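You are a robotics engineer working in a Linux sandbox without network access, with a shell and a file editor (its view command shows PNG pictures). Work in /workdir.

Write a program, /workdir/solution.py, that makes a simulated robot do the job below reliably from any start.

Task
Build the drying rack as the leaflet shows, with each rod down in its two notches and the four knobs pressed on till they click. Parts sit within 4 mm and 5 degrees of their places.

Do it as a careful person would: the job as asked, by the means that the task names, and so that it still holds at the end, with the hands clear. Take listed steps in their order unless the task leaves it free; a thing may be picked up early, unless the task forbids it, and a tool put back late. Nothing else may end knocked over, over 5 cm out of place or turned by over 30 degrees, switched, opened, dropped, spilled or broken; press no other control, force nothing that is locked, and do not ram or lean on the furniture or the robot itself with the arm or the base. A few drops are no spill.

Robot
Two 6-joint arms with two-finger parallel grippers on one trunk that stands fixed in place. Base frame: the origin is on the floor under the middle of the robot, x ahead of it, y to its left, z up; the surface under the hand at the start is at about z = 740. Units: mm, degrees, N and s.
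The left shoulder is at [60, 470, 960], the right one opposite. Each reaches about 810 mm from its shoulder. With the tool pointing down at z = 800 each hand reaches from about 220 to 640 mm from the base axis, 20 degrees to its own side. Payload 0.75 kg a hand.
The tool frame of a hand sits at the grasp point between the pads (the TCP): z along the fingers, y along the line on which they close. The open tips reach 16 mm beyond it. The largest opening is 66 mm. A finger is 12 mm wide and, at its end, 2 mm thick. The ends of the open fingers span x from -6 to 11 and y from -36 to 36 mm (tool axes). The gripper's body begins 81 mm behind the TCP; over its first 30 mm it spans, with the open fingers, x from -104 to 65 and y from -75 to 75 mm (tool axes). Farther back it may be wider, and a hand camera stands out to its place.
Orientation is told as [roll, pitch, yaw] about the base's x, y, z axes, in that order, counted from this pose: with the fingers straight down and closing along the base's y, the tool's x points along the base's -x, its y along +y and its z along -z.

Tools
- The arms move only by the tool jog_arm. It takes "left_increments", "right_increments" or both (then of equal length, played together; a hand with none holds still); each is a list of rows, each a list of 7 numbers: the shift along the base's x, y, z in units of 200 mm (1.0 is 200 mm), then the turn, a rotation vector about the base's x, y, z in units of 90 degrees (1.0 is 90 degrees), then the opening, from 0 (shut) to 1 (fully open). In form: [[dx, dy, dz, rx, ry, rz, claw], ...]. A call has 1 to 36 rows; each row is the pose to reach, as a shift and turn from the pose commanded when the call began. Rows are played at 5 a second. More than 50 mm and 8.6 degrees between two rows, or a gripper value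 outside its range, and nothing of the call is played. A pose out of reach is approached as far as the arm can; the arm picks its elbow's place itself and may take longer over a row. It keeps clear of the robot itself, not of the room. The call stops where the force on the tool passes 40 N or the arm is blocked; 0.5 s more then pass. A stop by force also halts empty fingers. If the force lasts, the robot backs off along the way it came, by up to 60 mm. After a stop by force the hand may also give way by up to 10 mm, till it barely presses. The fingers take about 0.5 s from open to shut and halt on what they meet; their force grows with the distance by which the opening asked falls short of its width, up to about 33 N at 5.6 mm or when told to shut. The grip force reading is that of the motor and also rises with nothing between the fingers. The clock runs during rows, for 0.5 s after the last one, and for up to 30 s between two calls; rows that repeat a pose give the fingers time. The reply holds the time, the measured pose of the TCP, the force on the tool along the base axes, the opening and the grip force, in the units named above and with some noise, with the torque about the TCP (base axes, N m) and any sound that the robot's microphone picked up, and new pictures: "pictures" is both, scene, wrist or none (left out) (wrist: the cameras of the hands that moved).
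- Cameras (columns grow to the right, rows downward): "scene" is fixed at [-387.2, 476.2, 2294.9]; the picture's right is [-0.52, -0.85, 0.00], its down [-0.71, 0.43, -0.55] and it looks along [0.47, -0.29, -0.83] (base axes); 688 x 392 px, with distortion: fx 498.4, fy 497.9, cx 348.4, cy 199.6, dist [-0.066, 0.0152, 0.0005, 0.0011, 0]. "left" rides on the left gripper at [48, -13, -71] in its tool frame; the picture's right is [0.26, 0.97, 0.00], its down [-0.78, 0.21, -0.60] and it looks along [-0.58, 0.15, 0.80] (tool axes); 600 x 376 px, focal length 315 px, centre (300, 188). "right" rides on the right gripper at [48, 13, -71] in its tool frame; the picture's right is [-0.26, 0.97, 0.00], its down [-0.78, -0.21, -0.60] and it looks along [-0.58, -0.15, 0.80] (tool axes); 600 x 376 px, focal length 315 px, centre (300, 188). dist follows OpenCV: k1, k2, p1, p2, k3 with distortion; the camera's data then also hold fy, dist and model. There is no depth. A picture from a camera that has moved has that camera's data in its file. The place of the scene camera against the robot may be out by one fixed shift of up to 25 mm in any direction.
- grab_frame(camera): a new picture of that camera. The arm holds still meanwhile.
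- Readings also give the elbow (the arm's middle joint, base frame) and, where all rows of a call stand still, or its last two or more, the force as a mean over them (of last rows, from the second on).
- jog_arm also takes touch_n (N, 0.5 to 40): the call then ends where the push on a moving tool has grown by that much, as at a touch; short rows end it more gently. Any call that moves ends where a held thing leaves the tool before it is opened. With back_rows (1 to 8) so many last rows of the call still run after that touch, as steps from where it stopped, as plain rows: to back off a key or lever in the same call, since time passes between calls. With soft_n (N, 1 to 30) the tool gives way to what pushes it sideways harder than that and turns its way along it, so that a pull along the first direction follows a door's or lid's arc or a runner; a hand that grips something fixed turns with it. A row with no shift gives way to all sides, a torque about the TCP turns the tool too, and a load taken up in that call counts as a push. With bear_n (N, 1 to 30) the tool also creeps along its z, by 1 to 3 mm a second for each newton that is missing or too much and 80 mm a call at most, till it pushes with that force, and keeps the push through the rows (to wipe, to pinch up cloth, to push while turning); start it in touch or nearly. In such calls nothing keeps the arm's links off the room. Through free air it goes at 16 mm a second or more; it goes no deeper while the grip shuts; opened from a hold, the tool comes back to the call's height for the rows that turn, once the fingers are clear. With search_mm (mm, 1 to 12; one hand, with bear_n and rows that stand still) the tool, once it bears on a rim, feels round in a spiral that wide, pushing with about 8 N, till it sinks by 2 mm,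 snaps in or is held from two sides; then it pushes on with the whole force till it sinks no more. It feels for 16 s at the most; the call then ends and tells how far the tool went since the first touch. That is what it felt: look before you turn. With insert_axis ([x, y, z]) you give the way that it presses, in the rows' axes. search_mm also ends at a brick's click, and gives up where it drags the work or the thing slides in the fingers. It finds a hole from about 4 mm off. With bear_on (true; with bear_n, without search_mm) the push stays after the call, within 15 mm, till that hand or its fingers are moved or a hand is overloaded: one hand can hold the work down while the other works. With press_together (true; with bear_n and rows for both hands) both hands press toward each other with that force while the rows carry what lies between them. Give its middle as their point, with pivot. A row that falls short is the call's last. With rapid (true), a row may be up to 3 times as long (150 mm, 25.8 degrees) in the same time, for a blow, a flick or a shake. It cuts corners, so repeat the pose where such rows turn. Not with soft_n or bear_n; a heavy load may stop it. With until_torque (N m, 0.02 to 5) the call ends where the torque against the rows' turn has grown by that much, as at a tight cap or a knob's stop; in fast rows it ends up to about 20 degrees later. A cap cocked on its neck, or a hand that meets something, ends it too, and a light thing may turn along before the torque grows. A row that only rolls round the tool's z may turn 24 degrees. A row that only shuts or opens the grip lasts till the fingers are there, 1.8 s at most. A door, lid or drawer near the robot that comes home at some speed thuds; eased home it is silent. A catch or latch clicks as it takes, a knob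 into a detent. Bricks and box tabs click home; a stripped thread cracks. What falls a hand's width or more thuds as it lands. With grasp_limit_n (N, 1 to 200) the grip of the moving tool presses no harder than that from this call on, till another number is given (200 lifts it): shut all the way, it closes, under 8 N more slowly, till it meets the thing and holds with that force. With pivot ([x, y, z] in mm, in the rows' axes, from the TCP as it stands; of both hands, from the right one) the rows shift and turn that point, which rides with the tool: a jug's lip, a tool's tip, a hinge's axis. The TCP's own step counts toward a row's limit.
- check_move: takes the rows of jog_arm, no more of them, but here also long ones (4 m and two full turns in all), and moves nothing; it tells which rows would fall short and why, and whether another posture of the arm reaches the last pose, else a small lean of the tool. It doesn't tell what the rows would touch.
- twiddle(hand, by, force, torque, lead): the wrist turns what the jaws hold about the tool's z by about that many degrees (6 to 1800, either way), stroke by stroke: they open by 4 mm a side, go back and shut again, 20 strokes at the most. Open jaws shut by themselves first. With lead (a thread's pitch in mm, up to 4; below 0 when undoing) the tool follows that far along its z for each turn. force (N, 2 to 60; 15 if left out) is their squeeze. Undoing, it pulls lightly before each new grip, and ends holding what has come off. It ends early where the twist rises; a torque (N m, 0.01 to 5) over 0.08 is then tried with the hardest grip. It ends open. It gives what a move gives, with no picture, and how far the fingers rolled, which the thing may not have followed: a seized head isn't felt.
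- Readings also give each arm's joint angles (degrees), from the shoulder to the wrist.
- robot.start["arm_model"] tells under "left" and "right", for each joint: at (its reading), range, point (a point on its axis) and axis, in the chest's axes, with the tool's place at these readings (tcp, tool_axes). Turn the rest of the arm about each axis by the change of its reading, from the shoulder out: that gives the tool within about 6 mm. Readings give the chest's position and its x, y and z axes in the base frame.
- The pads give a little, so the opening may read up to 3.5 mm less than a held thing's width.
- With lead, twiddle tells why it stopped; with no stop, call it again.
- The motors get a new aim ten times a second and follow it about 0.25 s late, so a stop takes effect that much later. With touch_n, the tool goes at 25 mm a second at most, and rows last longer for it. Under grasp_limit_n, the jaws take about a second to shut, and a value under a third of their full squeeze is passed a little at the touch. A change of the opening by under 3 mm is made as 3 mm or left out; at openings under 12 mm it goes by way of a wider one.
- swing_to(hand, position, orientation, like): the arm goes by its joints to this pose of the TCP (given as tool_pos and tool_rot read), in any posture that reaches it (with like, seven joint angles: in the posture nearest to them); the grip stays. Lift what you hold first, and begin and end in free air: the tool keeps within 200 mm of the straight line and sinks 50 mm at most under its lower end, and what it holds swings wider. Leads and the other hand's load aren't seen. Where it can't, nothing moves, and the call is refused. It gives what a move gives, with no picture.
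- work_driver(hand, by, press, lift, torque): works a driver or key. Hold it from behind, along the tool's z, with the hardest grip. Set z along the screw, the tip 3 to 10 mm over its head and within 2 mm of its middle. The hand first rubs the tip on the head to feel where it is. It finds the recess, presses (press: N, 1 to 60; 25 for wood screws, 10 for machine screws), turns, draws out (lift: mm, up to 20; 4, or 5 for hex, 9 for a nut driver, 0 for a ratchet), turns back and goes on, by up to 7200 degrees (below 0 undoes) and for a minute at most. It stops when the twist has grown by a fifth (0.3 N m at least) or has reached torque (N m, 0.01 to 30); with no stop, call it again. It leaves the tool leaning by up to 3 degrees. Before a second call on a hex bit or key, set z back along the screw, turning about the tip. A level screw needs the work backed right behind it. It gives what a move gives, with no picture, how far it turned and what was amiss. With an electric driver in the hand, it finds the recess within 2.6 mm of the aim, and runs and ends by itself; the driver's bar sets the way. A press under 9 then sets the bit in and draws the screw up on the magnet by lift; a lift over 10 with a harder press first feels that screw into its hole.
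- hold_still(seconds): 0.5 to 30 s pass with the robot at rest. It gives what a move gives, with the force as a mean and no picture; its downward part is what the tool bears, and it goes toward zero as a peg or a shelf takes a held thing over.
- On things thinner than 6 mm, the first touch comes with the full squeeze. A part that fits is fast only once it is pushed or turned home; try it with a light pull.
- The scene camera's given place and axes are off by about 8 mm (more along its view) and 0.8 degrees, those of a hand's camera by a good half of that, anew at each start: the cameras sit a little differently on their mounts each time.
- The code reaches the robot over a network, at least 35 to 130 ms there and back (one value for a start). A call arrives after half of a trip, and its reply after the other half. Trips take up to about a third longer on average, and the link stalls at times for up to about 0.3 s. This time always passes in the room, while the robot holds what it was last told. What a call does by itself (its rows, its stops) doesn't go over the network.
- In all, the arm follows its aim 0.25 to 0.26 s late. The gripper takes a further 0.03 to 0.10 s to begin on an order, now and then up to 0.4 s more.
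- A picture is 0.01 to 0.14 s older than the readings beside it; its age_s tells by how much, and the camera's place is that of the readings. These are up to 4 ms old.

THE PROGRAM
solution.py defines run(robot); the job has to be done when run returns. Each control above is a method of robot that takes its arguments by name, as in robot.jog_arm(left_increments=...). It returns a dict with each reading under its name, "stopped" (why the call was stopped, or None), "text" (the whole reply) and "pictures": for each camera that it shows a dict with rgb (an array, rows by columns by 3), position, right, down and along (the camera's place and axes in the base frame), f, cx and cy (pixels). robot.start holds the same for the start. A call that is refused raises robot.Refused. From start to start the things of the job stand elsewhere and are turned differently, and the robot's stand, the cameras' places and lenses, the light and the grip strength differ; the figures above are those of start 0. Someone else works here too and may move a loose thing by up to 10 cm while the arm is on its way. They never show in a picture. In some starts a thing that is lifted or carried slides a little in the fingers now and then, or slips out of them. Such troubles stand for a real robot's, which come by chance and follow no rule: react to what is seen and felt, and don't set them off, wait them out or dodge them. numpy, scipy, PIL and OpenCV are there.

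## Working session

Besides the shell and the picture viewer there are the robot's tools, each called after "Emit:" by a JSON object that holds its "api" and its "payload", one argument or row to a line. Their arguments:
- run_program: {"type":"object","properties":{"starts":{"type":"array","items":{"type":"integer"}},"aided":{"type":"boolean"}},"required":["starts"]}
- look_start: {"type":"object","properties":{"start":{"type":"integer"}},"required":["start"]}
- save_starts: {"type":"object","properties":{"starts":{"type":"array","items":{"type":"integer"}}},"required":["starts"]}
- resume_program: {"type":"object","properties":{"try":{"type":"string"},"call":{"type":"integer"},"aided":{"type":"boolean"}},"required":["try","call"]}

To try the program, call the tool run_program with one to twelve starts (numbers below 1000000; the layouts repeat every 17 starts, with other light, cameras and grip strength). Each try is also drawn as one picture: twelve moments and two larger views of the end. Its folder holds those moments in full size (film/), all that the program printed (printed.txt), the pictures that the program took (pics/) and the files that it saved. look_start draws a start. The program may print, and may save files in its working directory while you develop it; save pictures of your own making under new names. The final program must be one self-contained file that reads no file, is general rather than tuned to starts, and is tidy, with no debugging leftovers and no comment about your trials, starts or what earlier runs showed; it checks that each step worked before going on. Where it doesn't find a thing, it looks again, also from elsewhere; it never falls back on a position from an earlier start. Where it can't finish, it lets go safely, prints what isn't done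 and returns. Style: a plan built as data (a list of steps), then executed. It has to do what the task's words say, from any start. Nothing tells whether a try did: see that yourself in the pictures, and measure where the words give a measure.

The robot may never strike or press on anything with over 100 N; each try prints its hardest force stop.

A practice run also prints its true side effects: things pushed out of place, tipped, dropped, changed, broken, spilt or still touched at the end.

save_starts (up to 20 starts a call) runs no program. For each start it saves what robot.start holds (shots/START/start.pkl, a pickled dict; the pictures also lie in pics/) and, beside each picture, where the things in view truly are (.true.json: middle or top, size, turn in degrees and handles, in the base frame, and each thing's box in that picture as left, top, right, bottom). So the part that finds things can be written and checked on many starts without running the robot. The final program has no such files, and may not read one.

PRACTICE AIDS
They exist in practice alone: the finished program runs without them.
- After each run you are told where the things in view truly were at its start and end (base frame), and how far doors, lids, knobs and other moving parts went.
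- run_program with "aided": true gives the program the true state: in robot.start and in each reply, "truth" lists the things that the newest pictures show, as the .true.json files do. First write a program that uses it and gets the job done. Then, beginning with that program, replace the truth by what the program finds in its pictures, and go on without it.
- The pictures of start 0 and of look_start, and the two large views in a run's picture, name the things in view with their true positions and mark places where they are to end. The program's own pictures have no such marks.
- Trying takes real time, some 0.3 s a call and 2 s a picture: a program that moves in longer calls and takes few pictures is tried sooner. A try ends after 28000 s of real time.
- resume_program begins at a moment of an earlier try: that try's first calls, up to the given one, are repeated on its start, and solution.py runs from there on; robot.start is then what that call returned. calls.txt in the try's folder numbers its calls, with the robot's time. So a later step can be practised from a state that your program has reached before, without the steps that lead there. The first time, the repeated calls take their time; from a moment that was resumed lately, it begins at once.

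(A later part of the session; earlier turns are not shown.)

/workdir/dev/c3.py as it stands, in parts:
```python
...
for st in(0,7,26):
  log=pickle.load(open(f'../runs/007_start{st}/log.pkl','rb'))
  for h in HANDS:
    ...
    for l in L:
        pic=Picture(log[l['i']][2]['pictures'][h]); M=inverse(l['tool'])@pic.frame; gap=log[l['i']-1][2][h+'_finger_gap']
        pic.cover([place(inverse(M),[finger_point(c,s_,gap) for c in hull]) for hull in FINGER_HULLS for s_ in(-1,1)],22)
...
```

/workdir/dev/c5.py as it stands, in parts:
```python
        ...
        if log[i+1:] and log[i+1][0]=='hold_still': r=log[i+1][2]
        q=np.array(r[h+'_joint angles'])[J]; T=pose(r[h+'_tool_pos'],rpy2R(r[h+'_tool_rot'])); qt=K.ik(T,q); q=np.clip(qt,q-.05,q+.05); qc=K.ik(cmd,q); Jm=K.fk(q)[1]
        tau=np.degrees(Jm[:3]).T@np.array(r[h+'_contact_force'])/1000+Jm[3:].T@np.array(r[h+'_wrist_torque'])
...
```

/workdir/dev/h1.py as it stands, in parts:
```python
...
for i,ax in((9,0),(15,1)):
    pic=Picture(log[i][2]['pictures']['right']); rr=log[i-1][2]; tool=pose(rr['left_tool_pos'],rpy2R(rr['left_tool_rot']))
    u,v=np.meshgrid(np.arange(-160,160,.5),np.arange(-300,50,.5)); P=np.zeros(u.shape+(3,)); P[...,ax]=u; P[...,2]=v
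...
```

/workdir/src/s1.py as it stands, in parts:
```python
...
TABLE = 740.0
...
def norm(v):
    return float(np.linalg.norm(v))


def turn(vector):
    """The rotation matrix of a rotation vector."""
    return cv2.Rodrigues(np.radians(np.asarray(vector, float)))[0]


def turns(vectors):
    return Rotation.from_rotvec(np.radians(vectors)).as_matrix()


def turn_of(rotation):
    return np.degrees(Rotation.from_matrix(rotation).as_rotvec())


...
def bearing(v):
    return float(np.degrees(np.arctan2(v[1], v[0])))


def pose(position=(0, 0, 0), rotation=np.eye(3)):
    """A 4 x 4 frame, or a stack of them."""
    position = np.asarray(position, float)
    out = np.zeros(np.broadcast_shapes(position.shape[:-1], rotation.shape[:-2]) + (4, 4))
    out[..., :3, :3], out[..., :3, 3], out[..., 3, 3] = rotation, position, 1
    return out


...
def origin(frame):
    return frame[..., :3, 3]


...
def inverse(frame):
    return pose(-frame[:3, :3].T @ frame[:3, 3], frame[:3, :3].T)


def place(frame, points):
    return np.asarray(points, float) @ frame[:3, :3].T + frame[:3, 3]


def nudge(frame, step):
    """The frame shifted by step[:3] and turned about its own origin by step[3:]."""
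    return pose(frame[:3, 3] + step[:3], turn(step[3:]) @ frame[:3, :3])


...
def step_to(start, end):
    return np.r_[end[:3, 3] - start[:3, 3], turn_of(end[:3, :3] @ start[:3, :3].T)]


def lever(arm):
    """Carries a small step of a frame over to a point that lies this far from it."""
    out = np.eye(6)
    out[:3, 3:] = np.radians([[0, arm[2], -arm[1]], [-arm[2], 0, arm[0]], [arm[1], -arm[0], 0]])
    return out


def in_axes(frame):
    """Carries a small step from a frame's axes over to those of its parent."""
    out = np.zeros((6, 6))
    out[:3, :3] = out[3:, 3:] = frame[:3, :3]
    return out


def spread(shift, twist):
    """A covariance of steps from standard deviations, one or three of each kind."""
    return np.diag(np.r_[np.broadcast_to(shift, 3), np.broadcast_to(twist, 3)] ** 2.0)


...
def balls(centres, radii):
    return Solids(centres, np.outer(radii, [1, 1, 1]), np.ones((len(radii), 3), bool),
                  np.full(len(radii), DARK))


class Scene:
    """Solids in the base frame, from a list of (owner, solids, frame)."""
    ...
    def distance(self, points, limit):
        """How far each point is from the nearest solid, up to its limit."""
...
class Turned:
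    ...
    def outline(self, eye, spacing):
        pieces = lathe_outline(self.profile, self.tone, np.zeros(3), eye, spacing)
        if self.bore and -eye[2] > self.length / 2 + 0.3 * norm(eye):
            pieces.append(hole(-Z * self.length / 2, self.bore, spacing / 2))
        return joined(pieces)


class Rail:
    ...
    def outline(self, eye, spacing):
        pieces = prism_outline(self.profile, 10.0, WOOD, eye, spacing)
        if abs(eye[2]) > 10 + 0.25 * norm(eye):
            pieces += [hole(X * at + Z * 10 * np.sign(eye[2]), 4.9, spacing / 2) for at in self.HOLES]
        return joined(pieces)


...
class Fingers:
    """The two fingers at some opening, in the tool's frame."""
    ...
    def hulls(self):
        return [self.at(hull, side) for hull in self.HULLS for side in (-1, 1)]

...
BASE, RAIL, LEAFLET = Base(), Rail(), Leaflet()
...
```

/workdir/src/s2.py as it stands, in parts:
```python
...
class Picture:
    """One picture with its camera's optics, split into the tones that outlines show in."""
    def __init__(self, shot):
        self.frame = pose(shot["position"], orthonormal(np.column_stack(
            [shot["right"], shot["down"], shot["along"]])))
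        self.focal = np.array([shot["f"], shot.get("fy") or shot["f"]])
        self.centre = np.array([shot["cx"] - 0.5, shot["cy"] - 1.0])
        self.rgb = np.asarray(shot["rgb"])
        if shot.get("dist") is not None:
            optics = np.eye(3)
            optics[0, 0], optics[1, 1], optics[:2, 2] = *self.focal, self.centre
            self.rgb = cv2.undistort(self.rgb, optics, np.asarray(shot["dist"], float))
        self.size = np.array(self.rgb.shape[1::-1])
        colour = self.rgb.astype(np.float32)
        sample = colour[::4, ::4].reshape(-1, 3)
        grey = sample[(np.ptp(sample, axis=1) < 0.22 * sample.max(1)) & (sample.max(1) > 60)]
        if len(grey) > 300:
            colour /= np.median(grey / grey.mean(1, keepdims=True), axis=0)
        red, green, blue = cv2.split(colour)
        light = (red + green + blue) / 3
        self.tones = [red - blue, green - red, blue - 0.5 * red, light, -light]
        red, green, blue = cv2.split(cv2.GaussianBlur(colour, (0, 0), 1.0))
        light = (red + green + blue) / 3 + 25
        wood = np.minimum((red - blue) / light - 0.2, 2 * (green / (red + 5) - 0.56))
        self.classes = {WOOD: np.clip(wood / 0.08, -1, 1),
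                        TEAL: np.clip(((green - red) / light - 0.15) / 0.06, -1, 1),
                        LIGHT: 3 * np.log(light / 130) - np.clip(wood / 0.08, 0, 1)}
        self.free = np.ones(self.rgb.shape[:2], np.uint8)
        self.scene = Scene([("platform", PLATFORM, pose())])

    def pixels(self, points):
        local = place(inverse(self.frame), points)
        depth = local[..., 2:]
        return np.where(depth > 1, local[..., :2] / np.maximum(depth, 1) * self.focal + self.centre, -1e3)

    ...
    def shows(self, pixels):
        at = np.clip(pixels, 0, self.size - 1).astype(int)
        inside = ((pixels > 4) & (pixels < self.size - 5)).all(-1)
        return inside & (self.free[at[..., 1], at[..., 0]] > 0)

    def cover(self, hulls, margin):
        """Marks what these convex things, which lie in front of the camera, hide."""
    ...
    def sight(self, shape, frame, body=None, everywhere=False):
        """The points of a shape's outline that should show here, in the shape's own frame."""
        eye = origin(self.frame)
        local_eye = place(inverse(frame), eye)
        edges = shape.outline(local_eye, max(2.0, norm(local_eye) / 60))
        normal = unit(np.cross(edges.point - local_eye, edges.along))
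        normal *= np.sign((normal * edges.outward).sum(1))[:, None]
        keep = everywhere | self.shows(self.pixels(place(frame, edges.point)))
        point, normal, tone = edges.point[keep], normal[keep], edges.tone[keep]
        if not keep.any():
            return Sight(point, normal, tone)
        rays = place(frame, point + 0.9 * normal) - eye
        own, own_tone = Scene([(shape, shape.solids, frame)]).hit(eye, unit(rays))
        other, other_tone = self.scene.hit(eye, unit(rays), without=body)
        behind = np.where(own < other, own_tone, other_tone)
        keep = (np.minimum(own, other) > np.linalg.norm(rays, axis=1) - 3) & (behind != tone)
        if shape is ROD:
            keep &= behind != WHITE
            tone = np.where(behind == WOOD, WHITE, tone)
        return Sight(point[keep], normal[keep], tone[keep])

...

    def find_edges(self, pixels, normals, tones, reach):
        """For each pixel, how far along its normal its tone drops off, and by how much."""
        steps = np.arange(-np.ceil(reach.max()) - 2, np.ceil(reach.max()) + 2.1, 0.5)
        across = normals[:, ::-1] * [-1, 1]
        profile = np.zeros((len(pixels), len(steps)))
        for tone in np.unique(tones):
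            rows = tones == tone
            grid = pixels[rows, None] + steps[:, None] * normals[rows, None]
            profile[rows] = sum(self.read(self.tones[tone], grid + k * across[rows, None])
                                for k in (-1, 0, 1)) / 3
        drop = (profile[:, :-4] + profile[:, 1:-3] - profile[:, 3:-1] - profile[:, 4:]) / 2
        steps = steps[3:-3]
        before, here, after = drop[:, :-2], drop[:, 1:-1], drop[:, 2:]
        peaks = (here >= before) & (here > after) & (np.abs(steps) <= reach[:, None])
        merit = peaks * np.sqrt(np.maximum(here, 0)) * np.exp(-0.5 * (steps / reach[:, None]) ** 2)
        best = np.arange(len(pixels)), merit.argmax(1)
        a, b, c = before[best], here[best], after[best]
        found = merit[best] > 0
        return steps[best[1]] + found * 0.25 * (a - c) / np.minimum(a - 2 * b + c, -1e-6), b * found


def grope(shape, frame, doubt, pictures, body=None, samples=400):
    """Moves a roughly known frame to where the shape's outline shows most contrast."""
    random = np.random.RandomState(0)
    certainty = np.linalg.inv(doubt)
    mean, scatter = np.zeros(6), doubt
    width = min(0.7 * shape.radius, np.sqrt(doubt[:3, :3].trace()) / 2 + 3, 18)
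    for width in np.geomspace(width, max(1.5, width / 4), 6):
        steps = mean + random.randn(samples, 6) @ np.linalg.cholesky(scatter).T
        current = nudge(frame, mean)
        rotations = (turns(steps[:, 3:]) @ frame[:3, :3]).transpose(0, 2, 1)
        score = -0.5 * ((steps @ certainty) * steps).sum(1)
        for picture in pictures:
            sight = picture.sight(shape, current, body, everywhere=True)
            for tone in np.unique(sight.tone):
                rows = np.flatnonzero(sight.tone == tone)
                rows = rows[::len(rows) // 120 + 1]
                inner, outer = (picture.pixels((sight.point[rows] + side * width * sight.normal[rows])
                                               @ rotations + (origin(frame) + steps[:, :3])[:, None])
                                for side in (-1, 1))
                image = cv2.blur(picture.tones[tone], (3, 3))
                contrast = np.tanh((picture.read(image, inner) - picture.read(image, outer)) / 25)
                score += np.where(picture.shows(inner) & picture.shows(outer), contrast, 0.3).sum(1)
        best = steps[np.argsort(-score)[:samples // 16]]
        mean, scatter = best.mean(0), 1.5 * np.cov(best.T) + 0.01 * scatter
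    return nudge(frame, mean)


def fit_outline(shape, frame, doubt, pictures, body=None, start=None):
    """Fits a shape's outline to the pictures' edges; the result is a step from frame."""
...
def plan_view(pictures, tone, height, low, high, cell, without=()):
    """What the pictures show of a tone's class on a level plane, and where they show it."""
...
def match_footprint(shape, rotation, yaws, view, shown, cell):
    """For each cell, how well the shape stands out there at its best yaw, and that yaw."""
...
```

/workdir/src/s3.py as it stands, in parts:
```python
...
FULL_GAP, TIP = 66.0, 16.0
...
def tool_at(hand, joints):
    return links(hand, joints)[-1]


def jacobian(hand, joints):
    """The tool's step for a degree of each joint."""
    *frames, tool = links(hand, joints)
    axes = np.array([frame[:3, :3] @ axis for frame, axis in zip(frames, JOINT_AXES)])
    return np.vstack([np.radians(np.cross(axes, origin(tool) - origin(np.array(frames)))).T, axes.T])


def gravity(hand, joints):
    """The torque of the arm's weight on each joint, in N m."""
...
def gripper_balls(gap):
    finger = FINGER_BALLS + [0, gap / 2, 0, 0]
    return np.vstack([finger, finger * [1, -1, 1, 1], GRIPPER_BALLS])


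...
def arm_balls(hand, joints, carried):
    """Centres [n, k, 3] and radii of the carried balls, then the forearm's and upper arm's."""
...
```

```bash
cd /workdir/src && cat > s4.py <<'E'
from s3 import *


# ---------------------------------------------------------------- what is where

CALIBRATION = np.array([1.3, 0.7, 0.7, 2.3, 2.3, 3.5,  0.02, 0.02, 0.04, 0.15, 0.15, 0.15])
FLEX = np.array([0.0, 0.0, 0.04, 0.4, 0.2, 0.2])
WOBBLE = spread(0.5, 0.15)
OUTLINE_ERROR = spread(0.12, 0.08)
PARTS = {POST: 4, RAIL: 2, KNOB: 4, ROD: 5}


class Arm:
    """An arm's readings, and its errors: joint offsets, joint flex and the tool's wobble."""

    def __init__(self, hand, slot):
        self.hand, self.slot = hand, slot
        self.joints, self.gap = np.zeros(6), FULL_GAP
        self.errors = np.r_[np.zeros(6), FLEX, np.zeros(6)]
        self.load = np.zeros(6)

    def posture(self):
        return self.joints + self.errors[:6] + self.errors[6:12] * self.load

    def reading_for(self, posture):
        return posture - self.errors[:6] - self.errors[6:12] * gravity(self.hand, posture)


class Body:
    """A thing with a frame in its parent: the room (None), an arm's tool or the base."""

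    def __init__(self, shape, slot):
        self.shape, self.slot = shape, slot
        self.parent = self.frame = None


class World:
    """A Kalman filter over both arms' errors and the frames of all cameras and things."""

    def __init__(self):
        self.arms = {hand: Arm(hand, slice(18 * i, 18 * i + 18)) for i, hand in enumerate(HANDS)}
        shapes = [None] * 5 + [BASE, LEAFLET] + [shape for shape, n in PARTS.items() for _ in range(n)]
        self.bodies = [Body(shape, slice(36 + 6 * i, 42 + 6 * i)) for i, shape in enumerate(shapes)]
        self.cameras = dict(zip(HANDS + ("scene",), self.bodies))
        self.fingers = dict(zip(HANDS, self.bodies[3:]))
        self.base, self.leaflet, *self.parts = self.bodies[5:]
        self.doubt = np.zeros((self.bodies[-1].slot.stop,) * 2)
        for hand, arm in self.arms.items():
            self.doubt[arm.slot, arm.slot] = np.diag(np.r_[CALIBRATION ** 2, WOBBLE.diagonal()])
            self.put(self.fingers[hand], pose(), spread(0, 0), arm)

    def locate(self, thing):
        """A thing's frame in the room, and how the filter's errors move it."""
        rates = np.zeros((6, len(self.doubt)))
        if thing is None:
            return pose(), rates
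        if isinstance(thing, Arm):
            joints = jacobian(thing.hand, thing.posture())
            rates[:, thing.slot] = np.hstack([joints, joints * thing.load, np.eye(6)])
            return nudge(tool_at(thing.hand, thing.posture()), thing.errors[12:]), rates
        parent, rates = self.locate(thing.parent)
        frame = parent @ thing.frame
        rates = lever(origin(frame) - origin(parent)) @ rates
        rates[:, thing.slot] += in_axes(parent)
        return frame, rates

    def frame(self, thing):
        if thing is None:
            return pose()
        if isinstance(thing, Arm):
            return nudge(tool_at(thing.hand, thing.posture()), thing.errors[12:])
        return self.frame(thing.parent) @ thing.frame

    def relative(self, thing, reference):
        """A thing's frame in the room, and how the errors move it against the reference."""
        (frame, rates), (other, other_rates) = self.locate(thing), self.locate(reference)
        return frame, rates - lever(origin(frame) - origin(other)) @ other_rates

    def uncertainty(self, thing, reference):
        rates = self.relative(thing, reference)[1]
        return rates @ self.doubt @ rates.T

    def put(self, body, frame, doubt, parent=None):
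        """Starts a body afresh at this frame in its parent."""
        body.frame, body.parent = frame, parent
        self.doubt[body.slot] = self.doubt[:, body.slot] = 0
        self.doubt[body.slot, body.slot] = doubt

    def attach(self, body, parent):
        frame, rates = self.relative(body, parent)
        holder = self.frame(parent)
        change = np.eye(len(self.doubt))
        change[body.slot] = in_axes(holder).T @ rates
        self.doubt = change @ self.doubt @ change.T
        body.frame, body.parent = inverse(holder) @ frame, parent

    def loosen(self, body, doubt):
        self.doubt[body.slot, body.slot] += doubt

    def shake(self, arm, kept, strength=1.0):
        """Forgets a share of the tool's wobble, which changes as the arm moves or presses."""
        wobble = slice(arm.slot.start + 12, arm.slot.stop)
        arm.errors[12:] *= kept
        self.doubt[wobble] *= kept
        self.doubt[:, wobble] *= kept
        self.doubt[wobble, wobble] += (1 - kept ** 2) * strength ** 2 * WOBBLE

    def read(self, arm, joints, gap):
        moved = norm(joints - arm.joints)
        if moved > 0.25:
            self.shake(arm, np.exp(-moved / 14 - 0.03))
        arm.joints, arm.gap, arm.load = joints, gap, gravity(arm.hand, joints)

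    def update(self, rates, information, pull, error):
        """Takes in a measurement of rates @ errors that has this much systematic error."""
        blur = np.linalg.inv(np.eye(6) + information @ error)
        information, pull = blur @ information, blur @ pull
        shared = self.doubt @ rates.T
        gain = shared @ np.linalg.inv(np.eye(6) + information @ rates @ shared)
        self.doubt = self.doubt - gain @ information @ shared.T
        self.doubt = (self.doubt + self.doubt.T) / 2
        correction = gain @ pull
        for arm in self.arms.values():
            arm.errors += correction[arm.slot]
        for body in self.bodies:
            if body.frame is not None:
                body.frame = nudge(body.frame, correction[body.slot])

    def assume(self, body, expected, doubt):
        """Takes it that the body is about at this frame in its parent."""
        rates = np.zeros((6, len(self.doubt)))
        rates[:, body.slot] = np.eye(6)
        information = np.linalg.inv(doubt)
        self.update(rates, information, information @ step_to(body.frame, expected), spread(0, 0))

    def held(self, hand):
        return next((part for part in self.parts if part.parent is self.arms[hand]), None)

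    def known(self):
        return [body for body in [self.base, self.leaflet] + self.parts if body.frame is not None]

    def loose(self, shape):
        return [part for part in self.known() if part.shape is shape and part.parent is None]

    def forget(self, part):
        part.frame = part.parent = None

    def solids(self, bodies, hands=()):
        things = [("platform", PLATFORM, pose())]
        things += [(body, body.shape.solids, self.frame(body)) for body in bodies]
        for hand in hands:
            arm = self.arms[hand]
            centres, radii = arm_balls(hand, arm.posture(), gripper_balls(arm.gap))
            things.append((arm, balls(centres[0], radii), pose()))
        return things

    def play(self, body):
        """How far a body may have gone unnoticed, in its parent's axes."""
        if body is self.base:
            return spread((5, 5, 0.01), (0.01, 0.01, 2))
        if isinstance(body.parent, Arm):
            return spread((4, 0.4, 4), (1.5, 10, 1.5))
        return spread((4, 4, 2), (2, 2, 3)) if body.shape is not KNOB else spread(3, 8)

    # -------- seeing

    def develop(self, name, shot):
        """Makes a picture of a shot, with what is known to block its view."""
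        picture, camera = Picture(shot), self.cameras[name]
        if camera.frame is None and name in HANDS:
            mount = inverse(tool_at(name, self.arms[name].joints)) @ picture.frame
            self.put(camera, mount, spread(5, 0.6), self.arms[name])
        elif camera.frame is None:
            self.put(camera, picture.frame, spread(18, 0.8))
        picture.frame = self.frame(camera)
        others = [hand for hand in HANDS if hand != name]
        fixed = [body for body in self.known() if body.parent is not None or body.shape not in PARTS]
        picture.hiding = self.solids(fixed, others)
        picture.scene = Scene(self.solids(self.known(), others))
        return picture

    def see(self, name, picture):
        """Updates everything from a picture; tells how well each body in view matched."""
        camera = self.cameras[name]
        if name in HANDS:
            self.see_fingers(name, picture)
        matches = {}
        for body in self.known():
            support = self.see_body(body, camera, picture)
            if support is not None:
                matches[body] = support
        picture.frame = self.frame(camera)
        return matches

    def see_fingers(self, hand, picture):
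        camera, body, arm = self.cameras[hand], self.fingers[hand], self.arms[hand]
        shape = Fingers(arm.gap)
        frame, rates = self.relative(body, camera)
        doubt = rates @ self.doubt @ rates.T + spread(0.2, 0.1)
        if doubt[:3, :3].trace() > 2.5 and not self.held(hand) and arm.gap > 40:
            start = grope(shape, frame, doubt, [picture])
            fit = fit_outline(shape, frame, doubt, [picture], start=start)
            if fit.support > 0.6:
                self.update(rates, fit.information, fit.pull, spread(0.4, 0.5))
        picture.frame = self.frame(camera)
        margin = 5 + 5 * np.sqrt(self.doubt[camera.slot, camera.slot][:3, :3].trace())
        picture.cover([place(self.frame(arm), hull) for hull in shape.hulls()], margin)

    def see_body(self, body, camera, picture):
        picture.frame = self.frame(camera)
        frame, rates = self.relative(body, camera)
        doubt = rates @ self.doubt @ rates.T + OUTLINE_ERROR
        vague = np.sqrt(doubt[:3, :3].trace()) > 7
        if vague and len(picture.sight(body.shape, frame, body).tone) < 40:
            return None
        start = grope(body.shape, frame, doubt, [picture], body) if vague else None
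        fit = fit_outline(body.shape, frame, doubt, [picture], body, start)
        if fit.count < 18:
            return None
        step = step_to(frame, fit.frame)
        surprise = step @ np.linalg.solve(doubt, step)
        if (fit.support < 0.65 or surprise > 20) and fit.count > 25 and body is not self.leaflet:
            axes = in_axes(self.frame(body.parent))
            doubt = doubt + axes @ self.play(body) @ axes.T
            start = grope(body.shape, frame, doubt, [picture], body, samples=240)
            wider = fit_outline(body.shape, frame, doubt, [picture], body, start)
            if wider.count > 25 and wider.support > max(0.7, fit.support + 0.15 * (surprise <= 20) - 0.03):
                self.loosen(body, self.play(body))
                fit = wider
        if fit.support > 0.55:
            self.update(rates, fit.information, fit.pull, OUTLINE_ERROR * (1 + 60 * (body is self.leaflet)))
        return fit.support

    # -------- finding

    def find_base(self, pictures):
        view, shown = plan_view(pictures, WOOD, TABLE + BASE.TOP, *WORK_AREA, 5.0)
        score, yaws = match_footprint(BASE, np.eye(3), np.arange(-44, 45, 4), view, shown, 5.0)
        best = np.unravel_index(score.argmax(), score.shape)
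        if score[best] < 0.45:
            return False
        frame = pose([*(WORK_AREA[0] + 5.0 * np.array(best)), TABLE], turn(Z * yaws[best]))
        self.put(self.base, frame, spread((25, 25, 0.05), (0.02, 0.02, 3)))
        return True

    def find_leaflet(self, picture):
        """Tries every stand on the table with the leaflet's face toward the robot."""
        lean, fits = turn(Y * LEAFLET.LEAN), []
        for x, y in itertools.product((600, 760), (-250, -80, 80, 250)):
            frame = grope(LEAFLET, pose((x, y, TABLE), lean), spread((60, 60, 1), (0.5, 1, 14)), [picture])
            doubt = spread((10, 10, 1), (1, 2, 3))
            fits.append(fit_outline(LEAFLET, frame, doubt, [picture]))
        best = max(fits, key=lambda fit: fit.support * min(fit.count, 40))
        if best.support > 0.45:
            self.put(self.leaflet, best.frame, spread((10, 10, 1), (1, 1, 3)))
        return best.support > 0.45

    def find_parts(self, shapes, pictures, low, high):
        """Gives the lost parts of these shapes the places where the pictures show them."""
        found = []
        for tone in {shape.tone for shape in shapes}:
            alike = [shape for shape in shapes if shape.tone == tone]
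            known = self.solids([part for part in self.known() if part.shape in PARTS and not part.parent])
            for score, centre, yaw in self.candidates(alike, pictures, low, high, known):
                taken = known + [(shape, shape.solids, frame) for _, shape, frame in found]
                if Scene(taken).distance(centre[None], 20)[0] > (6 if tone == TEAL else 3):
                    trials = [self.try_part(shape, centre, yaw, pictures) for shape in alike]
                    best = max(trials, key=lambda trial: trial[0])
                    if best[0] > 0.5 and Scene(taken).distance(origin(best[2])[None], 20)[0] > 2:
                        found.append(best)
        placed = []
        for _, shape, frame in sorted(found, key=lambda trial: -trial[0]):
            part = next((part for part in self.parts if part.shape is shape and part.frame is None), None)
            if part:
                self.put(part, frame, spread(2, 6 if shape is KNOB else 1.5))
                placed.append(part)
        return placed

    def candidates(self, shapes, pictures, low, high, known, cell=2.0):
        peaks = []
        for height in (TABLE + 12, TABLE + 20, TABLE + 30):
            view, shown = plan_view(pictures, shapes[0].tone, height, low, high, cell, known)
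            for shape in shapes:
                yaws = [0] if shape is KNOB else np.arange(0, 180, 3)
                score, yaw = match_footprint(shape, shape.rests[0], yaws, view, shown, cell)
                tops = (score >= cv2.dilate(score, np.ones((9, 9)))) & (score > 0.3)
                peaks += [(score[i, j], np.r_[low[:2] + cell * np.array([i, j]), height], yaw[i, j])
                          for i, j in zip(*np.nonzero(tops))]
        kept = []
        for peak in sorted(peaks, key=lambda peak: -peak[0]):
            offsets = [(peak[1] - centre) @ turn(Z * yaw) for _, centre, yaw in kept]
            if all(abs(x) > shapes[0].length / 2 + 3 or abs(y) > 14 for x, y, _ in offsets):
                kept.append(peak)
        return kept[:9]

    def try_part(self, shape, centre, yaw, pictures):
        """The best match, with its frame, of a part that rests about here in any way."""
        pictures = sorted(pictures, key=lambda picture: -len(
            picture.sight(shape, pose(centre, turn(Z * yaw) @ shape.rests[0])).tone))[:3]
        doubt = spread(4, 14) if shape is KNOB else spread((5, 5, 5), 3)
        frame = grope(shape, pose(centre, turn(Z * yaw) @ shape.rests[0]), doubt, pictures, samples=240)
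        fits = []
        for rest in shape.rests:
            for spin in (0,) if shape is ROD or abs(rest[2, 2]) > 0.99 else (
                    np.arange(0, 360, 45) if shape is KNOB else (0, 180) if shape is POST else (0,)):
                rotation = turn(Z * spin) @ frame[:3, :3] @ shape.rests[0].T @ rest
                if shape is KNOB:
                    rotation = turn(Z * spin) @ rest
                guess = pose(origin(frame), rotation)
                if shape is not KNOB:
                    slide = np.outer(rotation @ shape.axis, rotation @ shape.axis)
                    wide = spread(1.5, 1)
                    wide[:3, :3] += 15 ** 2 * slide
                    guess = grope(shape, guess, wide, pictures, samples=160)
                fits.append(fit_outline(shape, guess, spread(2.5, 14 if shape is KNOB else 2), pictures))
        rated = []
        for fit in sorted(fits, key=lambda fit: -fit.support)[:4]:
            singly = [fit_outline(shape, fit.frame, spread(0.7, 0.5), [picture]) for picture in pictures]
            support = sum(one.support * one.count for one in singly) / (sum(one.count for one in singly) + 8)
            rated.append((support, shape, fit.frame))
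        return max(rated, key=lambda trial: trial[0])
E
cat > ../dev/dbg.py <<'E'
import sys; sys.path.insert(0,'/workdir/src')
import numpy as np, cv2, pickle, time
np.set_printoptions(suppress=True,precision=2,linewidth=200)
def overlay(S,world,pic,text='',sc=1,extra=()):
    im=pic.rgb[:,:,::-1].copy(); im[pic.free==0]=im[pic.free==0]*.6+np.array([50,0,0])
    if sc!=1: im=cv2.resize(im,None,fx=sc,fy=sc,interpolation=cv2.INTER_CUBIC)
    for b,sh,f in [(b,b.shape,world.frame(b)) for b in world.known()]+[(None,s,f) for s,f in extra]:
        s=pic.sight(sh,f,b)
        for u,v in (pic.pixels(S.place(f,s.point))+.5)*sc-.5: cv2.circle(im,(int(round(u*4)),int(round(v*4))),3,(255,0,255) if sh.tone!=1 else (0,0,255),-1,cv2.LINE_AA,2)
    cv2.putText(im,text,(4,14),0,.45,(0,255,255),1,cv2.LINE_AA)
    return im
def mont(ims,cols,out,sc=1):
    h=max(i.shape[0] for i in ims); w=max(i.shape[1] for i in ims)
    ims=[cv2.copyMakeBorder(i,0,h-i.shape[0],0,w-i.shape[1],0) for i in ims]
    while len(ims)%cols: ims.append(ims[0]*0)
    m=np.vstack([np.hstack(ims[k:k+cols]) for k in range(0,len(ims),cols)])
    if sc!=1: m=cv2.resize(m,None,fx=sc,fy=sc,interpolation=cv2.INTER_AREA if sc<1 else cv2.INTER_CUBIC)
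    cv2.imwrite(out,m)
def feed(S,w,r):
    for h in S.HANDS:
        q=np.array(r[h+'_joint angles'])[S.READ_JOINTS]*np.array([-S.SIDE[h],1,1,-S.SIDE[h],1,-S.SIDE[h]])
        T=S.pose(r[h+'_tool_pos'],S.Rotation.from_euler('xyz',r[h+'_tool_rot'],degrees=True).as_matrix()@S.TOOL_DOWN)
        Jm=S.jacobian(h,q); q=q+np.linalg.solve(Jm.T@Jm+np.eye(6)*.5,Jm.T@S.step_to(S.tool_at(h,q),T))
        w.read(w.arms[h],q,r[h+'_finger_gap'])
E
cat > ../dev/u1.py <<'E'
from dbg import *
import s4 as S, json
from s4 import *
ims=[]
for st in range(17):
    s=pickle.load(open(f'../shots/{st}/start.pkl','rb')); w=World(); feed(S,w,s); t0=time.time()
    pic=w.develop('scene',s['pictures']['scene']); ok=w.find_base([pic]); b0=w.base.frame
    pic=w.develop('scene',s['pictures']['scene']); m=w.see('scene',pic); ok2=w.find_leaflet(pic)
    tr=[t for t in json.load(open(f'../shots/{st}/pics/000_scene.true.json'))['things'] if t['name']=='rack base'][0]
    print(st,ok,ok2,origin(w.base.frame)[:2]-tr['centre'][:2],round(bearing(w.base.frame[:3,0])-(tr['yaw']+90+90)%180+90,1),[round(v,2) for v in m.values()],ok2 and (origin(w.leaflet.frame),turn_of(w.leaflet.frame[:3,:3])),round(time.time()-t0,1))
    ims.append(overlay(S,w,pic,str(st))[0:370,110:600])
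mont(ims[:12],3,'../pics/m.png')
E
cd ../dev; timeout 500 python3 u1.py
```

```text
Traceback (most recent call last):
  File "/workdir/dev/u1.py", line 8, in <module>
    pic=w.develop('scene',s['pictures']['scene']); m=w.see('scene',pic); ok2=w.find_leaflet(pic)
                                                     ~~~~~^^^^^^^^^^^^^
  File "/workdir/src/s4.py", line 189, in see
    support = self.see_body(body, camera, picture)
  File "/workdir/src/s4.py", line 217, in see_body
    fit = fit_outline(body.shape, frame, doubt, [picture], body, start)
  File "/workdir/src/s2.py", line 151, in fit_outline
    current = nudge(frame, state)
  File "/workdir/src/s1.py", line 101, in nudge
    return pose(frame[:3, 3] + step[:3], turn(step[3:]) @ frame[:3, :3])
                                         ~~~~^^^^^^^^^^
  File "/workdir/src/s1.py", line 41, in turn
    return cv2.Rodrigues(np.radians(np.asarray(vector, float)))[0]
           ~~~~~~~~~~~~~^^^^^^^^^^^^^^^^^^^^^^^^^^^^^^^^^^^^^^^
cv2.error: OpenCV(4.12.0) /io/opencv/modules/calib3d/src/calibration_base.cpp:131: error: (-2:Unspecified error) in function 'void cv::Rodrigues(cv::InputArray, cv::OutputArray, cv::OutputArray)'
> Input matrix must be 1x3 or 3x1 for a rotation vector, or 3x3 for a rotation matrix:
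>     '((srcSz == Size(3, 1) || srcSz == Size(1, 3)) && srccn == 1) || (srcSz == Size(1, 1) && srccn == 3) || (srcSz == Size(3, 3) && srccn == 1)'
> where
>     'srcSz' is [1 x 8]
```

```bash
cd /workdir/src; sed -i 's/turn(step\[3:\]) @ frame\[:3, :3\])/turn(step[3:6]) @ frame[:3, :3])/' s1.py; cd ../dev; timeout 500 python3 u1.py
```

```text
0 True False [ -6.31 -18.83] -0.5 [0.93] False 0.4Traceback (most recent call last):
  File "/workdir/dev/u1.py", line 10, in <module>
    print(st,ok,ok2,origin(w.base.frame)[:2]-tr['centre'][:2],round(bearing(w.base.frame[:3,0])-(tr['yaw']+90+90)%180+90,1),[round(v,2) for v in m.values()],ok2 and (origin(w.leaflet.frame),turn_of(w.leaflet.frame[:3,:3])),round(time.time()-t0,1))
                    ~~~~~~^^^^^^^^^^^^^^
  File "/workdir/src/s1.py", line 81, in origin
    return frame[..., :3, 3]
           ~~~~~^^^^^^^^^^^^
TypeError: 'NoneType' object is not subscriptable
```

View /workdir/pics/m.png

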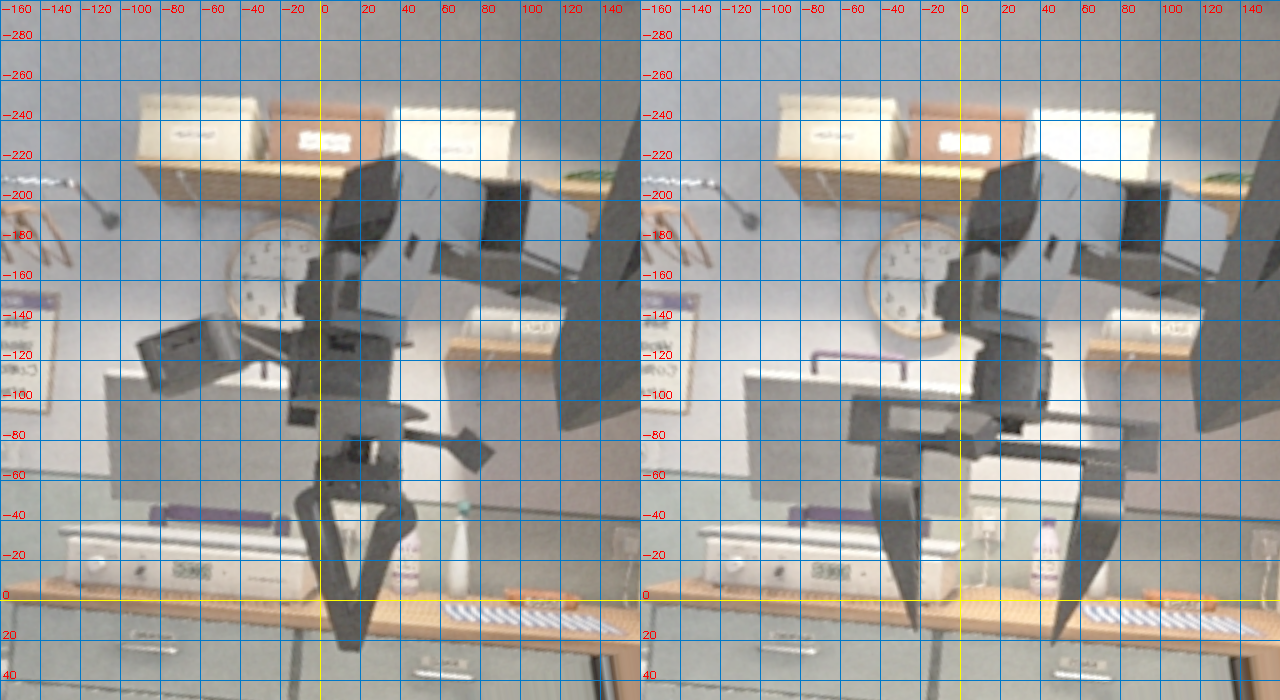

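```bash
cd /workdir/dev; cat > u2.py <<'E'
from dbg import *
import s4 as S, json
from s4 import *
from scipy.optimize import least_squares
ims=[]
for st in (3,4,7,8,9,11,12,13,15,16,1,2):
    s=pickle.load(open(f'../shots/{st}/start.pkl','rb')); w=World(); feed(S,w,s)
    tr=[t for t in json.load(open(f'../shots/{st}/pics/000_scene.true.json'))['things'] if t['name']=='rack base'][0]
    w.put(w.base,pose(tr['centre'][:2]+[740],turn(Z*(tr['yaw']+90))),spread(.3,.1))
    pic=w.develop('scene',s['pictures']['scene']); m=w.see('scene',pic)
    L=pic.tones[LIGHT]; c=pic.pixels(np.array([tr['centre'][0]+300,tr['centre'][1],850.]))
    th=np.percentile(L[int(c[1])-12:int(c[1])+12,int(c[0])-12:int(c[0])+12],90)*.88
    n,lab,stt,_=cv2.connectedComponentsWithStats(cv2.morphologyEx((L>th).astype(np.uint8),cv2.MORPH_CLOSE,np.ones((3,3))))
    ids=lab[int(c[1])-12:int(c[1])+12,int(c[0])-12:int(c[0])+12].ravel(); k=np.bincount(ids[ids>0]).argmax()
    hull=cv2.convexHull(np.argwhere(lab==k)[:,::-1].astype(np.int32)); q=cv2.approxPolyDP(hull,6,True)[:,0]
    im=pic.rgb[:,:,::-1].copy(); cv2.polylines(im,[q],True,(0,0,255)); ims.append(im)
    if len(q)!=4: print(st,len(q)); continue
    def res(x,q):
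        F=pose([x[0],x[1],740],turn(Z*x[2])@turn(Y*x[3])); return (pic.pixels(place(F,[[0,-x[4]/2,0],[0,x[4]/2,0],[0,x[4]/2,x[5]],[0,-x[4]/2,x[5]]]))-q).ravel()
    r=min((least_squares(res,[650,0,0,30,400,300],args=(np.roll(qq,i,0),),bounds=([300,-400,-40,0,200,100],[1000,400,40,70,600,500])) for qq in(q,q[::-1]) for i in range(4)),key=lambda r:r.cost)
    print(st,list(m.values()),r.x,round(r.cost,1))
mont(ims,3,'../pics/m.png',.6)
E
timeout 300 python3 u2.py
```

```text
3 [1.0] [618.76 -28.11  -0.36  29.04 417.37 300.22] 0.0
4 [1.0] [ 603.45 -121.51   -0.77   30.23  418.7   298.02] 0.0
7 [] [656.17 -21.96 -13.97  30.19 428.2  299.47] 1.4
8 [0.9871794871794872] [630.17  -8.74  11.66  30.19 417.05 297.95] 0.2
9 [1.0] [653.09  20.32   9.09  29.64 412.89 297.89] 0.1
11 6
12 5
13 6
15 [0.9741379310344828] [ 684.59 -121.29   15.98   30.22  419.81  299.28] 0.1
16 [0.9615384615384616] [636.48 -13.3    7.61  30.51 419.5  295.3 ] 0.1
1 5
2 5
```

```bash
cd /workdir/dev; cat > u1.py <<'E'
from dbg import *
import s4 as S, json
from s4 import *
ims=[]
for st in range(17):
    s=pickle.load(open(f'../shots/{st}/start.pkl','rb')); w=World(); feed(S,w,s); t0=time.time()
    tr=[t for t in json.load(open(f'../shots/{st}/pics/000_scene.true.json'))['things'] if t['name']=='rack base'][0]
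    pic=w.develop('scene',s['pictures']['scene']); ok=w.find_base([pic])
    pic=w.develop('scene',s['pictures']['scene']); m=w.see('scene',pic); ok2=w.find_leaflet(pic)
    print(st,ok,ok2,ok and (origin(w.base.frame)[:2]-tr['centre'][:2],round((bearing(w.base.frame[:3,0])-tr['yaw'])%180-90,1)),[round(v,2) for v in m.values()],ok2 and (origin(w.leaflet.frame),turn_of(w.leaflet.frame[:3,:3])),round(time.time()-t0,1))
    ims.append(overlay(S,w,pic,str(st))[0:370,110:600])
mont(ims[:12],3,'../pics/m.png')
E
timeout 500 python3 u1.py
```

```text
0 True False (array([ -6.31, -18.83]), -0.5) [0.93] False 0.4
1 False False False [] False 0.3
2 True True (array([11.46,  4.68]), 1.1) [0.98] (array([677.83, -57.06, 741.31]), array([  3.03,  29.68, -13.38])) 0.4
3 True True (array([ -0.75, -10.04]), 0.9) [1.0] (array([616.84, -34.94, 740.07]), array([-0.35, 29.28,  0.19])) 0.4
4 True True (array([-6.23, -9.67]), 0.7) [0.99] (array([ 596.94, -128.97,  741.11]), array([-0.36, 30.15, -0.86])) 0.4
5 False False False [] False 0.3
6 True False (array([ 0.25, -5.42]), 0.5) [0.9] False 0.4
7 False True False [] (array([ 736.47, -152.3 ,  740.02]), array([  3.02,  28.83, -11.46])) 0.3
8 True False (array([ 4.49, 11.1 ]), 0.4) [0.99] False 0.4
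9 True False (array([22.22, -1.81]), -1.1) [1.0] False 0.4
10 False False False [] False 0.3
11 True False (array([ 2.49, -2.11]), 0.4) [1.0] False 0.4
12 True False (array([-12.71,   8.17]), 0.0) [0.98] False 0.4
13 True False (array([12.71,  9.66]), 0.8) [1.0] False 0.4
14 False False False [] False 0.3
15 True True (array([-12.74,   1.88]), 0.5) [0.97] (array([ 669.94, -117.25,  739.94]), array([-4.55, 29.95, 16.3 ])) 0.4
16 True False (array([-2.29, 10.74]), 0.2) [0.96] False 0.4
```

```bash
cd /workdir/src; python3 - <<'E'
s=open('s2.py').read()
a=s.index("        current = nudge(frame, mean)\n"); b=s.index("        best = steps[np.argsort(-score)")
s=s[:a]+'''        frames = pose(origin(frame) + steps[:, :3], turns(steps[:, 3:]) @ frame[:3, :3])
        score = -0.5 * ((steps @ certainty) * steps).sum(1)
        for picture in pictures:
            sight = picture.sight(shape, nudge(frame, mean), body, everywhere=True)
            score += picture.contrast(sight, frames, width)
'''+s[b:]
s=s.replace('''    def find_edges(self''','''    def contrast(self, sight, frames, width):
        """For each frame, how much the tones drop across the outline, this far to each side."""
        score = np.zeros(len(frames))
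        rotations, shifts = frames[:, :3, :3].transpose(0, 2, 1), origin(frames)[:, None]
        for tone in np.unique(sight.tone):
            rows = np.flatnonzero(sight.tone == tone)
            rows = rows[::len(rows) // 120 + 1]
            inner, outer = (self.pixels((sight.point[rows] + side * sight.normal[rows]) @ rotations + shifts)
                            for side in (-width, width))
            image = cv2.blur(self.tones[tone], (3, 3))
            drop = np.tanh((self.read(image, inner) - self.read(image, outer)) / 25)
            score += np.where(self.shows(inner) & self.shows(outer), drop, 0.3).sum(1)
        return score

    def find_edges(self''')
s=s.replace("edges = shape.outline(local_eye, max(2.0, norm(local_eye) / 60))","edges = shape.outline(local_eye, np.clip(norm(local_eye) / 60, 2, 8))")
open('s2.py','w').write(s)
s=open('s4.py').read()
a=s.index("        lean, fits = turn(Y * LEAFLET.LEAN), []"); b=s.index("        best = max(fits, key=lambda fit: fit.support * min")
s=s[:a]+'''        stands = np.array(list(itertools.product(range(500, 880, 14), range(-380, 381, 14), range(-32, 33, 4))))
        frames = pose(stands * [1, 1, 0] + TABLE * Z, turns(stands * Z) @ turn(Y * LEAFLET.LEAN))
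        sight = picture.sight(LEAFLET, frames[len(frames) // 2], everywhere=True)
        doubt, fits = spread((8, 8, 1), (0.5, 1, 2.5)), []
        for frame in frames[np.argsort(-picture.contrast(sight, frames, 14))[:40:5]]:
            fits.append(fit_outline(LEAFLET, grope(LEAFLET, frame, doubt, [picture]), doubt, [picture]))
'''+s[b:]
open('s4.py','w').write(s)
E
cd ../dev; timeout 500 python3 u1.py
```

```text
0 True True (array([ -2.9 , -21.14]), -0.5) [0.9] (array([ 688.52, -110.23,  740.08]), array([-3.98, 29.78, 14.94])) 0.7
1 False True False [] (array([783.47,  18.23, 741.  ]), array([  4.74,  30.36, -21.06])) 0.6
2 True True (array([11.45,  4.82]), 1.1) [1.0] (array([679.11, -59.02, 743.46]), array([  3.78,  29.36, -11.73])) 0.8
3 True True (array([ 1.51, -9.73]), 0.9) [1.0] (array([619.89, -34.55, 740.25]), array([-0.32, 29.46,  0.21])) 0.8
4 True True (array([-6.34, -9.46]), 0.7) [0.99] (array([ 595.09, -132.58,  742.49]), array([-0.15, 30.13, -0.52])) 0.7
5 False True False [] (array([634.04, -98.19, 739.97]), array([  3.96,  30.52, -15.75])) 0.6
6 True True (array([-0.14, -5.98]), 0.5) [0.9] (array([646.23, -13.37, 740.03]), array([  3.17,  29.91, -11.85])) 0.7
7 False True False [] (array([652.86, -42.29, 739.66]), array([  3.06,  28.59, -10.06])) 0.6
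8 True True (array([ 3.74, 11.94]), 0.4) [0.97] (array([630.52,   4.13, 739.92]), array([-3.1 , 30.13, 11.27])) 0.6
9 True True (array([21.57, -1.06]), -1.2) [0.99] (array([670.93,  12.93, 740.03]), array([-1.87, 29.89,  7.05])) 0.6
10 False True False [] (array([655.21,   1.4 , 739.99]), array([ 2.25, 29.88, -8.19])) 0.6
11 True True (array([ 2.93, -2.1 ]), 0.4) [1.0] (array([626.09, -42.95, 740.35]), array([-1.23, 30.08,  1.52])) 0.7
12 True True (array([-10.73,   5.2 ]), 0.2) [0.97] (array([604.08,  50.49, 739.97]), array([-2.72, 29.97,  9.9 ])) 0.6
13 True True (array([12.42,  7.66]), 1.0) [1.0] (array([ 639.68, -194.63,  740.  ]), array([-3.46, 28.46, 13.71])) 0.7
14 False True False [] (array([639.45, -40.84, 739.85]), array([  4.25,  29.93, -15.62])) 0.6
15 True True (array([-13.03,   2.29]), 0.5) [0.98] (array([ 669.72, -117.95,  740.11]), array([-4.32, 29.8 , 16.44])) 0.6
16 True True (array([-2.59, 10.53]), 0.2) [0.96] (array([630.86,  -4.11, 739.98]), array([-2.15, 30.16,  7.99])) 0.6
```

```bash
cd /workdir/dev; cat > u3.py <<'E'
from dbg import *
import s4 as S, json
from s4 import *
for st in (0,7,26):
    log=pickle.load(open(f'../runs/007_start{st}/log.pkl','rb')); w=World(); feed(S,w,log[0][2]); s=log[0][2]
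    tr=[t for t in s['truth'] if t['name']=='rack base'][0]
    w.put(w.base,pose(np.r_[tr['centre'][:2],740]+[10,-15,0],turn(Z*(tr['yaw']+90+1))),spread((25,25,.05),(.02,.02,3)))
    pic=w.develop('scene',s['pictures']['scene']); w.see('scene',pic); w.find_leaflet(pic); ims=[]; n={'left':0,'right':0}; out={'left':[],'right':[]}; t0=time.time()
    for i,(nm,k,r) in enumerate(log):
        if 'time_s' in r: feed(S,w,r)
        for h in HANDS:
            if i and h in r.get('pictures',{}):
                pic=w.develop(h,r['pictures'][h]); f0=inverse(pic.frame)@w.frame(w.base); m=w.see(h,pic); f1=inverse(pic.frame)@w.frame(w.base); n[h]+=1
                e=step_to(inverse(f0),inverse(f1)); out[h].append(f"{m.get(w.base,-1):.2f}/{norm(e[:3]):.1f}")
                if n[h]<4: ims.append(overlay(S,w,pic,f'{i} {h}'))
    print(st,'time/pic',round((time.time()-t0)/sum(n.values()),2),'base err',origin(w.base.frame)[:2]-tr['centre'][:2],bearing(w.base.frame[:3,0])-tr['yaw']-90)
    for h in HANDS: print(' ',' '.join(out[h][:32])); print('  ',w.arms[h].errors[:12],origin(w.cameras[h].frame),np.sqrt(w.doubt[w.cameras[h].slot,w.cameras[h].slot].diagonal()))
    if st==7: mont(ims,2,'../pics/m.png')
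E
timeout 500 python3 u3.py
```

```text
0 time/pic 0.02 base err [2.37 2.75] 0.33310150101972624
  0.92/21.3 0.98/1.0 0.98/2.3 0.96/0.6 0.98/0.2 0.98/0.1 0.94/0.9 0.96/0.8 0.97/0.2 0.93/0.8 0.99/0.4 0.98/0.3 0.97/0.7 0.99/0.8 0.97/0.1 0.97/0.3 0.98/0.1 0.98/0.1 0.95/0.5 0.96/0.3 0.93/0.3 0.99/0.2 0.97/0.3 0.99/0.1 0.99/0.5 0.96/0.2 0.98/0.7 0.99/0.3 0.99/0.1 0.99/0.0 0.89/0.5 0.99/0.4
   [-0.87  0.4  -0.61  2.96  0.27 -0.13  0.   -0.01  0.03  0.39  0.2   0.2 ] [ 50.59 -12.64 -72.22] [0.16 0.38 0.28 0.03 0.03 0.4 ]
  0.96/9.5 0.93/2.0 0.94/0.8 0.98/1.2 0.98/0.4 0.97/0.3 0.97/0.3 0.99/0.5 0.98/1.7 0.96/0.5 0.95/0.4 0.98/0.3 0.95/0.6 0.96/0.3 0.97/1.0 1.00/0.3 1.00/0.3 0.99/0.2 0.95/0.1 0.95/0.5 1.00/0.3 0.95/0.1 0.94/0.2 0.93/0.1 0.97/0.3 0.94/0.1 0.93/0.4 0.97/0.9 0.99/0.5 0.97/0.6 0.98/0.4 0.99/0.4
   [ 0.29 -0.1  -0.15  0.61 -1.36  4.11  0.   -0.    0.02  0.42  0.1   0.2 ] [ 49.32   9.66 -71.11] [0.16 0.37 0.26 0.03 0.03 0.4 ]
7 time/pic 0.02 base err [ 0.98 -1.62] -0.390827571355544
  0.95/14.1 0.95/0.2 0.97/1.9 0.95/0.7 0.94/0.3 0.95/0.3 1.00/1.0 0.90/0.4 0.99/0.4 0.95/1.6 0.97/0.6 0.93/0.4 0.99/0.5 0.94/1.2 0.98/0.1 0.96/0.9 0.97/0.4 0.99/0.5 0.98/0.2 0.99/0.5 0.98/0.6 0.97/0.4 0.99/0.1 0.96/0.2 0.96/0.4 0.98/0.5 0.94/0.5 0.98/0.4 0.97/0.4 0.96/0.2 0.94/0.5 0.93/1.1
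   [-0.93  0.08  0.18  1.32 -2.45  1.58  0.    0.01  0.04  0.24  0.26  0.2 ] [ 47.61 -10.06 -69.34] [0.17 0.36 0.3  0.03 0.03 0.39]
  0.98/10.9 0.98/3.1 0.97/1.1 0.99/1.2 0.99/0.9 0.95/0.5 0.97/1.0 0.98/1.9 0.98/0.6 0.99/0.7 0.96/0.2 0.99/0.4 0.98/1.0 1.00/0.9 0.99/0.5 0.94/0.3 0.92/0.3 0.92/0.2 1.00/0.2 0.94/0.5 1.00/0.4 0.98/0.7 0.98/0.3 0.97/0.4 0.98/0.6 0.97/0.5 0.98/0.3 0.97/0.4 0.98/0.4 0.96/0.5 0.99/0.4 0.98/0.9
   [-0.68 -0.55  0.61  1.12 -0.51 -0.71  0.    0.01  0.03  0.26  0.01  0.2 ] [ 42.95  13.35 -65.15] [0.17 0.34 0.25 0.03 0.03 0.4 ]
26 time/pic 0.02 base err [ 0.52 -6.28] -0.9607055495407764
  0.96/9.3 0.98/1.8 1.00/1.0 1.00/3.4 0.99/0.3 1.00/0.2 0.94/0.6 0.97/0.9 0.94/0.5 0.99/0.3 0.99/0.1 1.00/0.2 0.98/0.5 0.97/0.5 0.96/0.5 1.00/0.4 1.00/0.2 0.99/0.3 0.95/0.4 0.97/0.3 0.98/0.5 0.98/0.8 0.95/0.4 0.95/0.4 0.99/0.6 0.97/0.3 0.95/0.3 0.97/0.7 0.98/0.2 0.99/0.2 0.99/0.2 0.98/0.4
   [-1.35  0.04 -0.45  0.32 -2.09 -0.63  0.    0.    0.04  0.48  0.08  0.21] [ 47.94 -15.94 -67.91] [0.19 0.37 0.28 0.03 0.03 0.39]
  0.97/16.2 0.98/1.4 0.95/2.3 0.99/1.6 0.99/0.2 1.00/0.2 0.92/0.4 0.99/0.5 0.94/0.9 0.95/1.1 0.95/0.6 0.95/0.5 0.96/0.8 0.99/0.4 0.98/0.3 0.97/0.5 0.98/0.2 0.97/0.1 0.97/0.7 0.99/0.4 0.98/0.8 0.93/0.5 0.98/0.3 0.93/0.3 0.98/0.6 0.99/0.3 0.99/0.3 0.99/0.5 0.99/0.3 0.99/0.4 0.99/0.4 0.99/0.3
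   [-1.32 -0.05  0.04  0.5   2.15  0.55  0.    0.01  0.06  0.22  0.19  0.18] [ 50.65  13.4  -79.44] [0.18 0.38 0.28 0.03 0.03 0.39]
```

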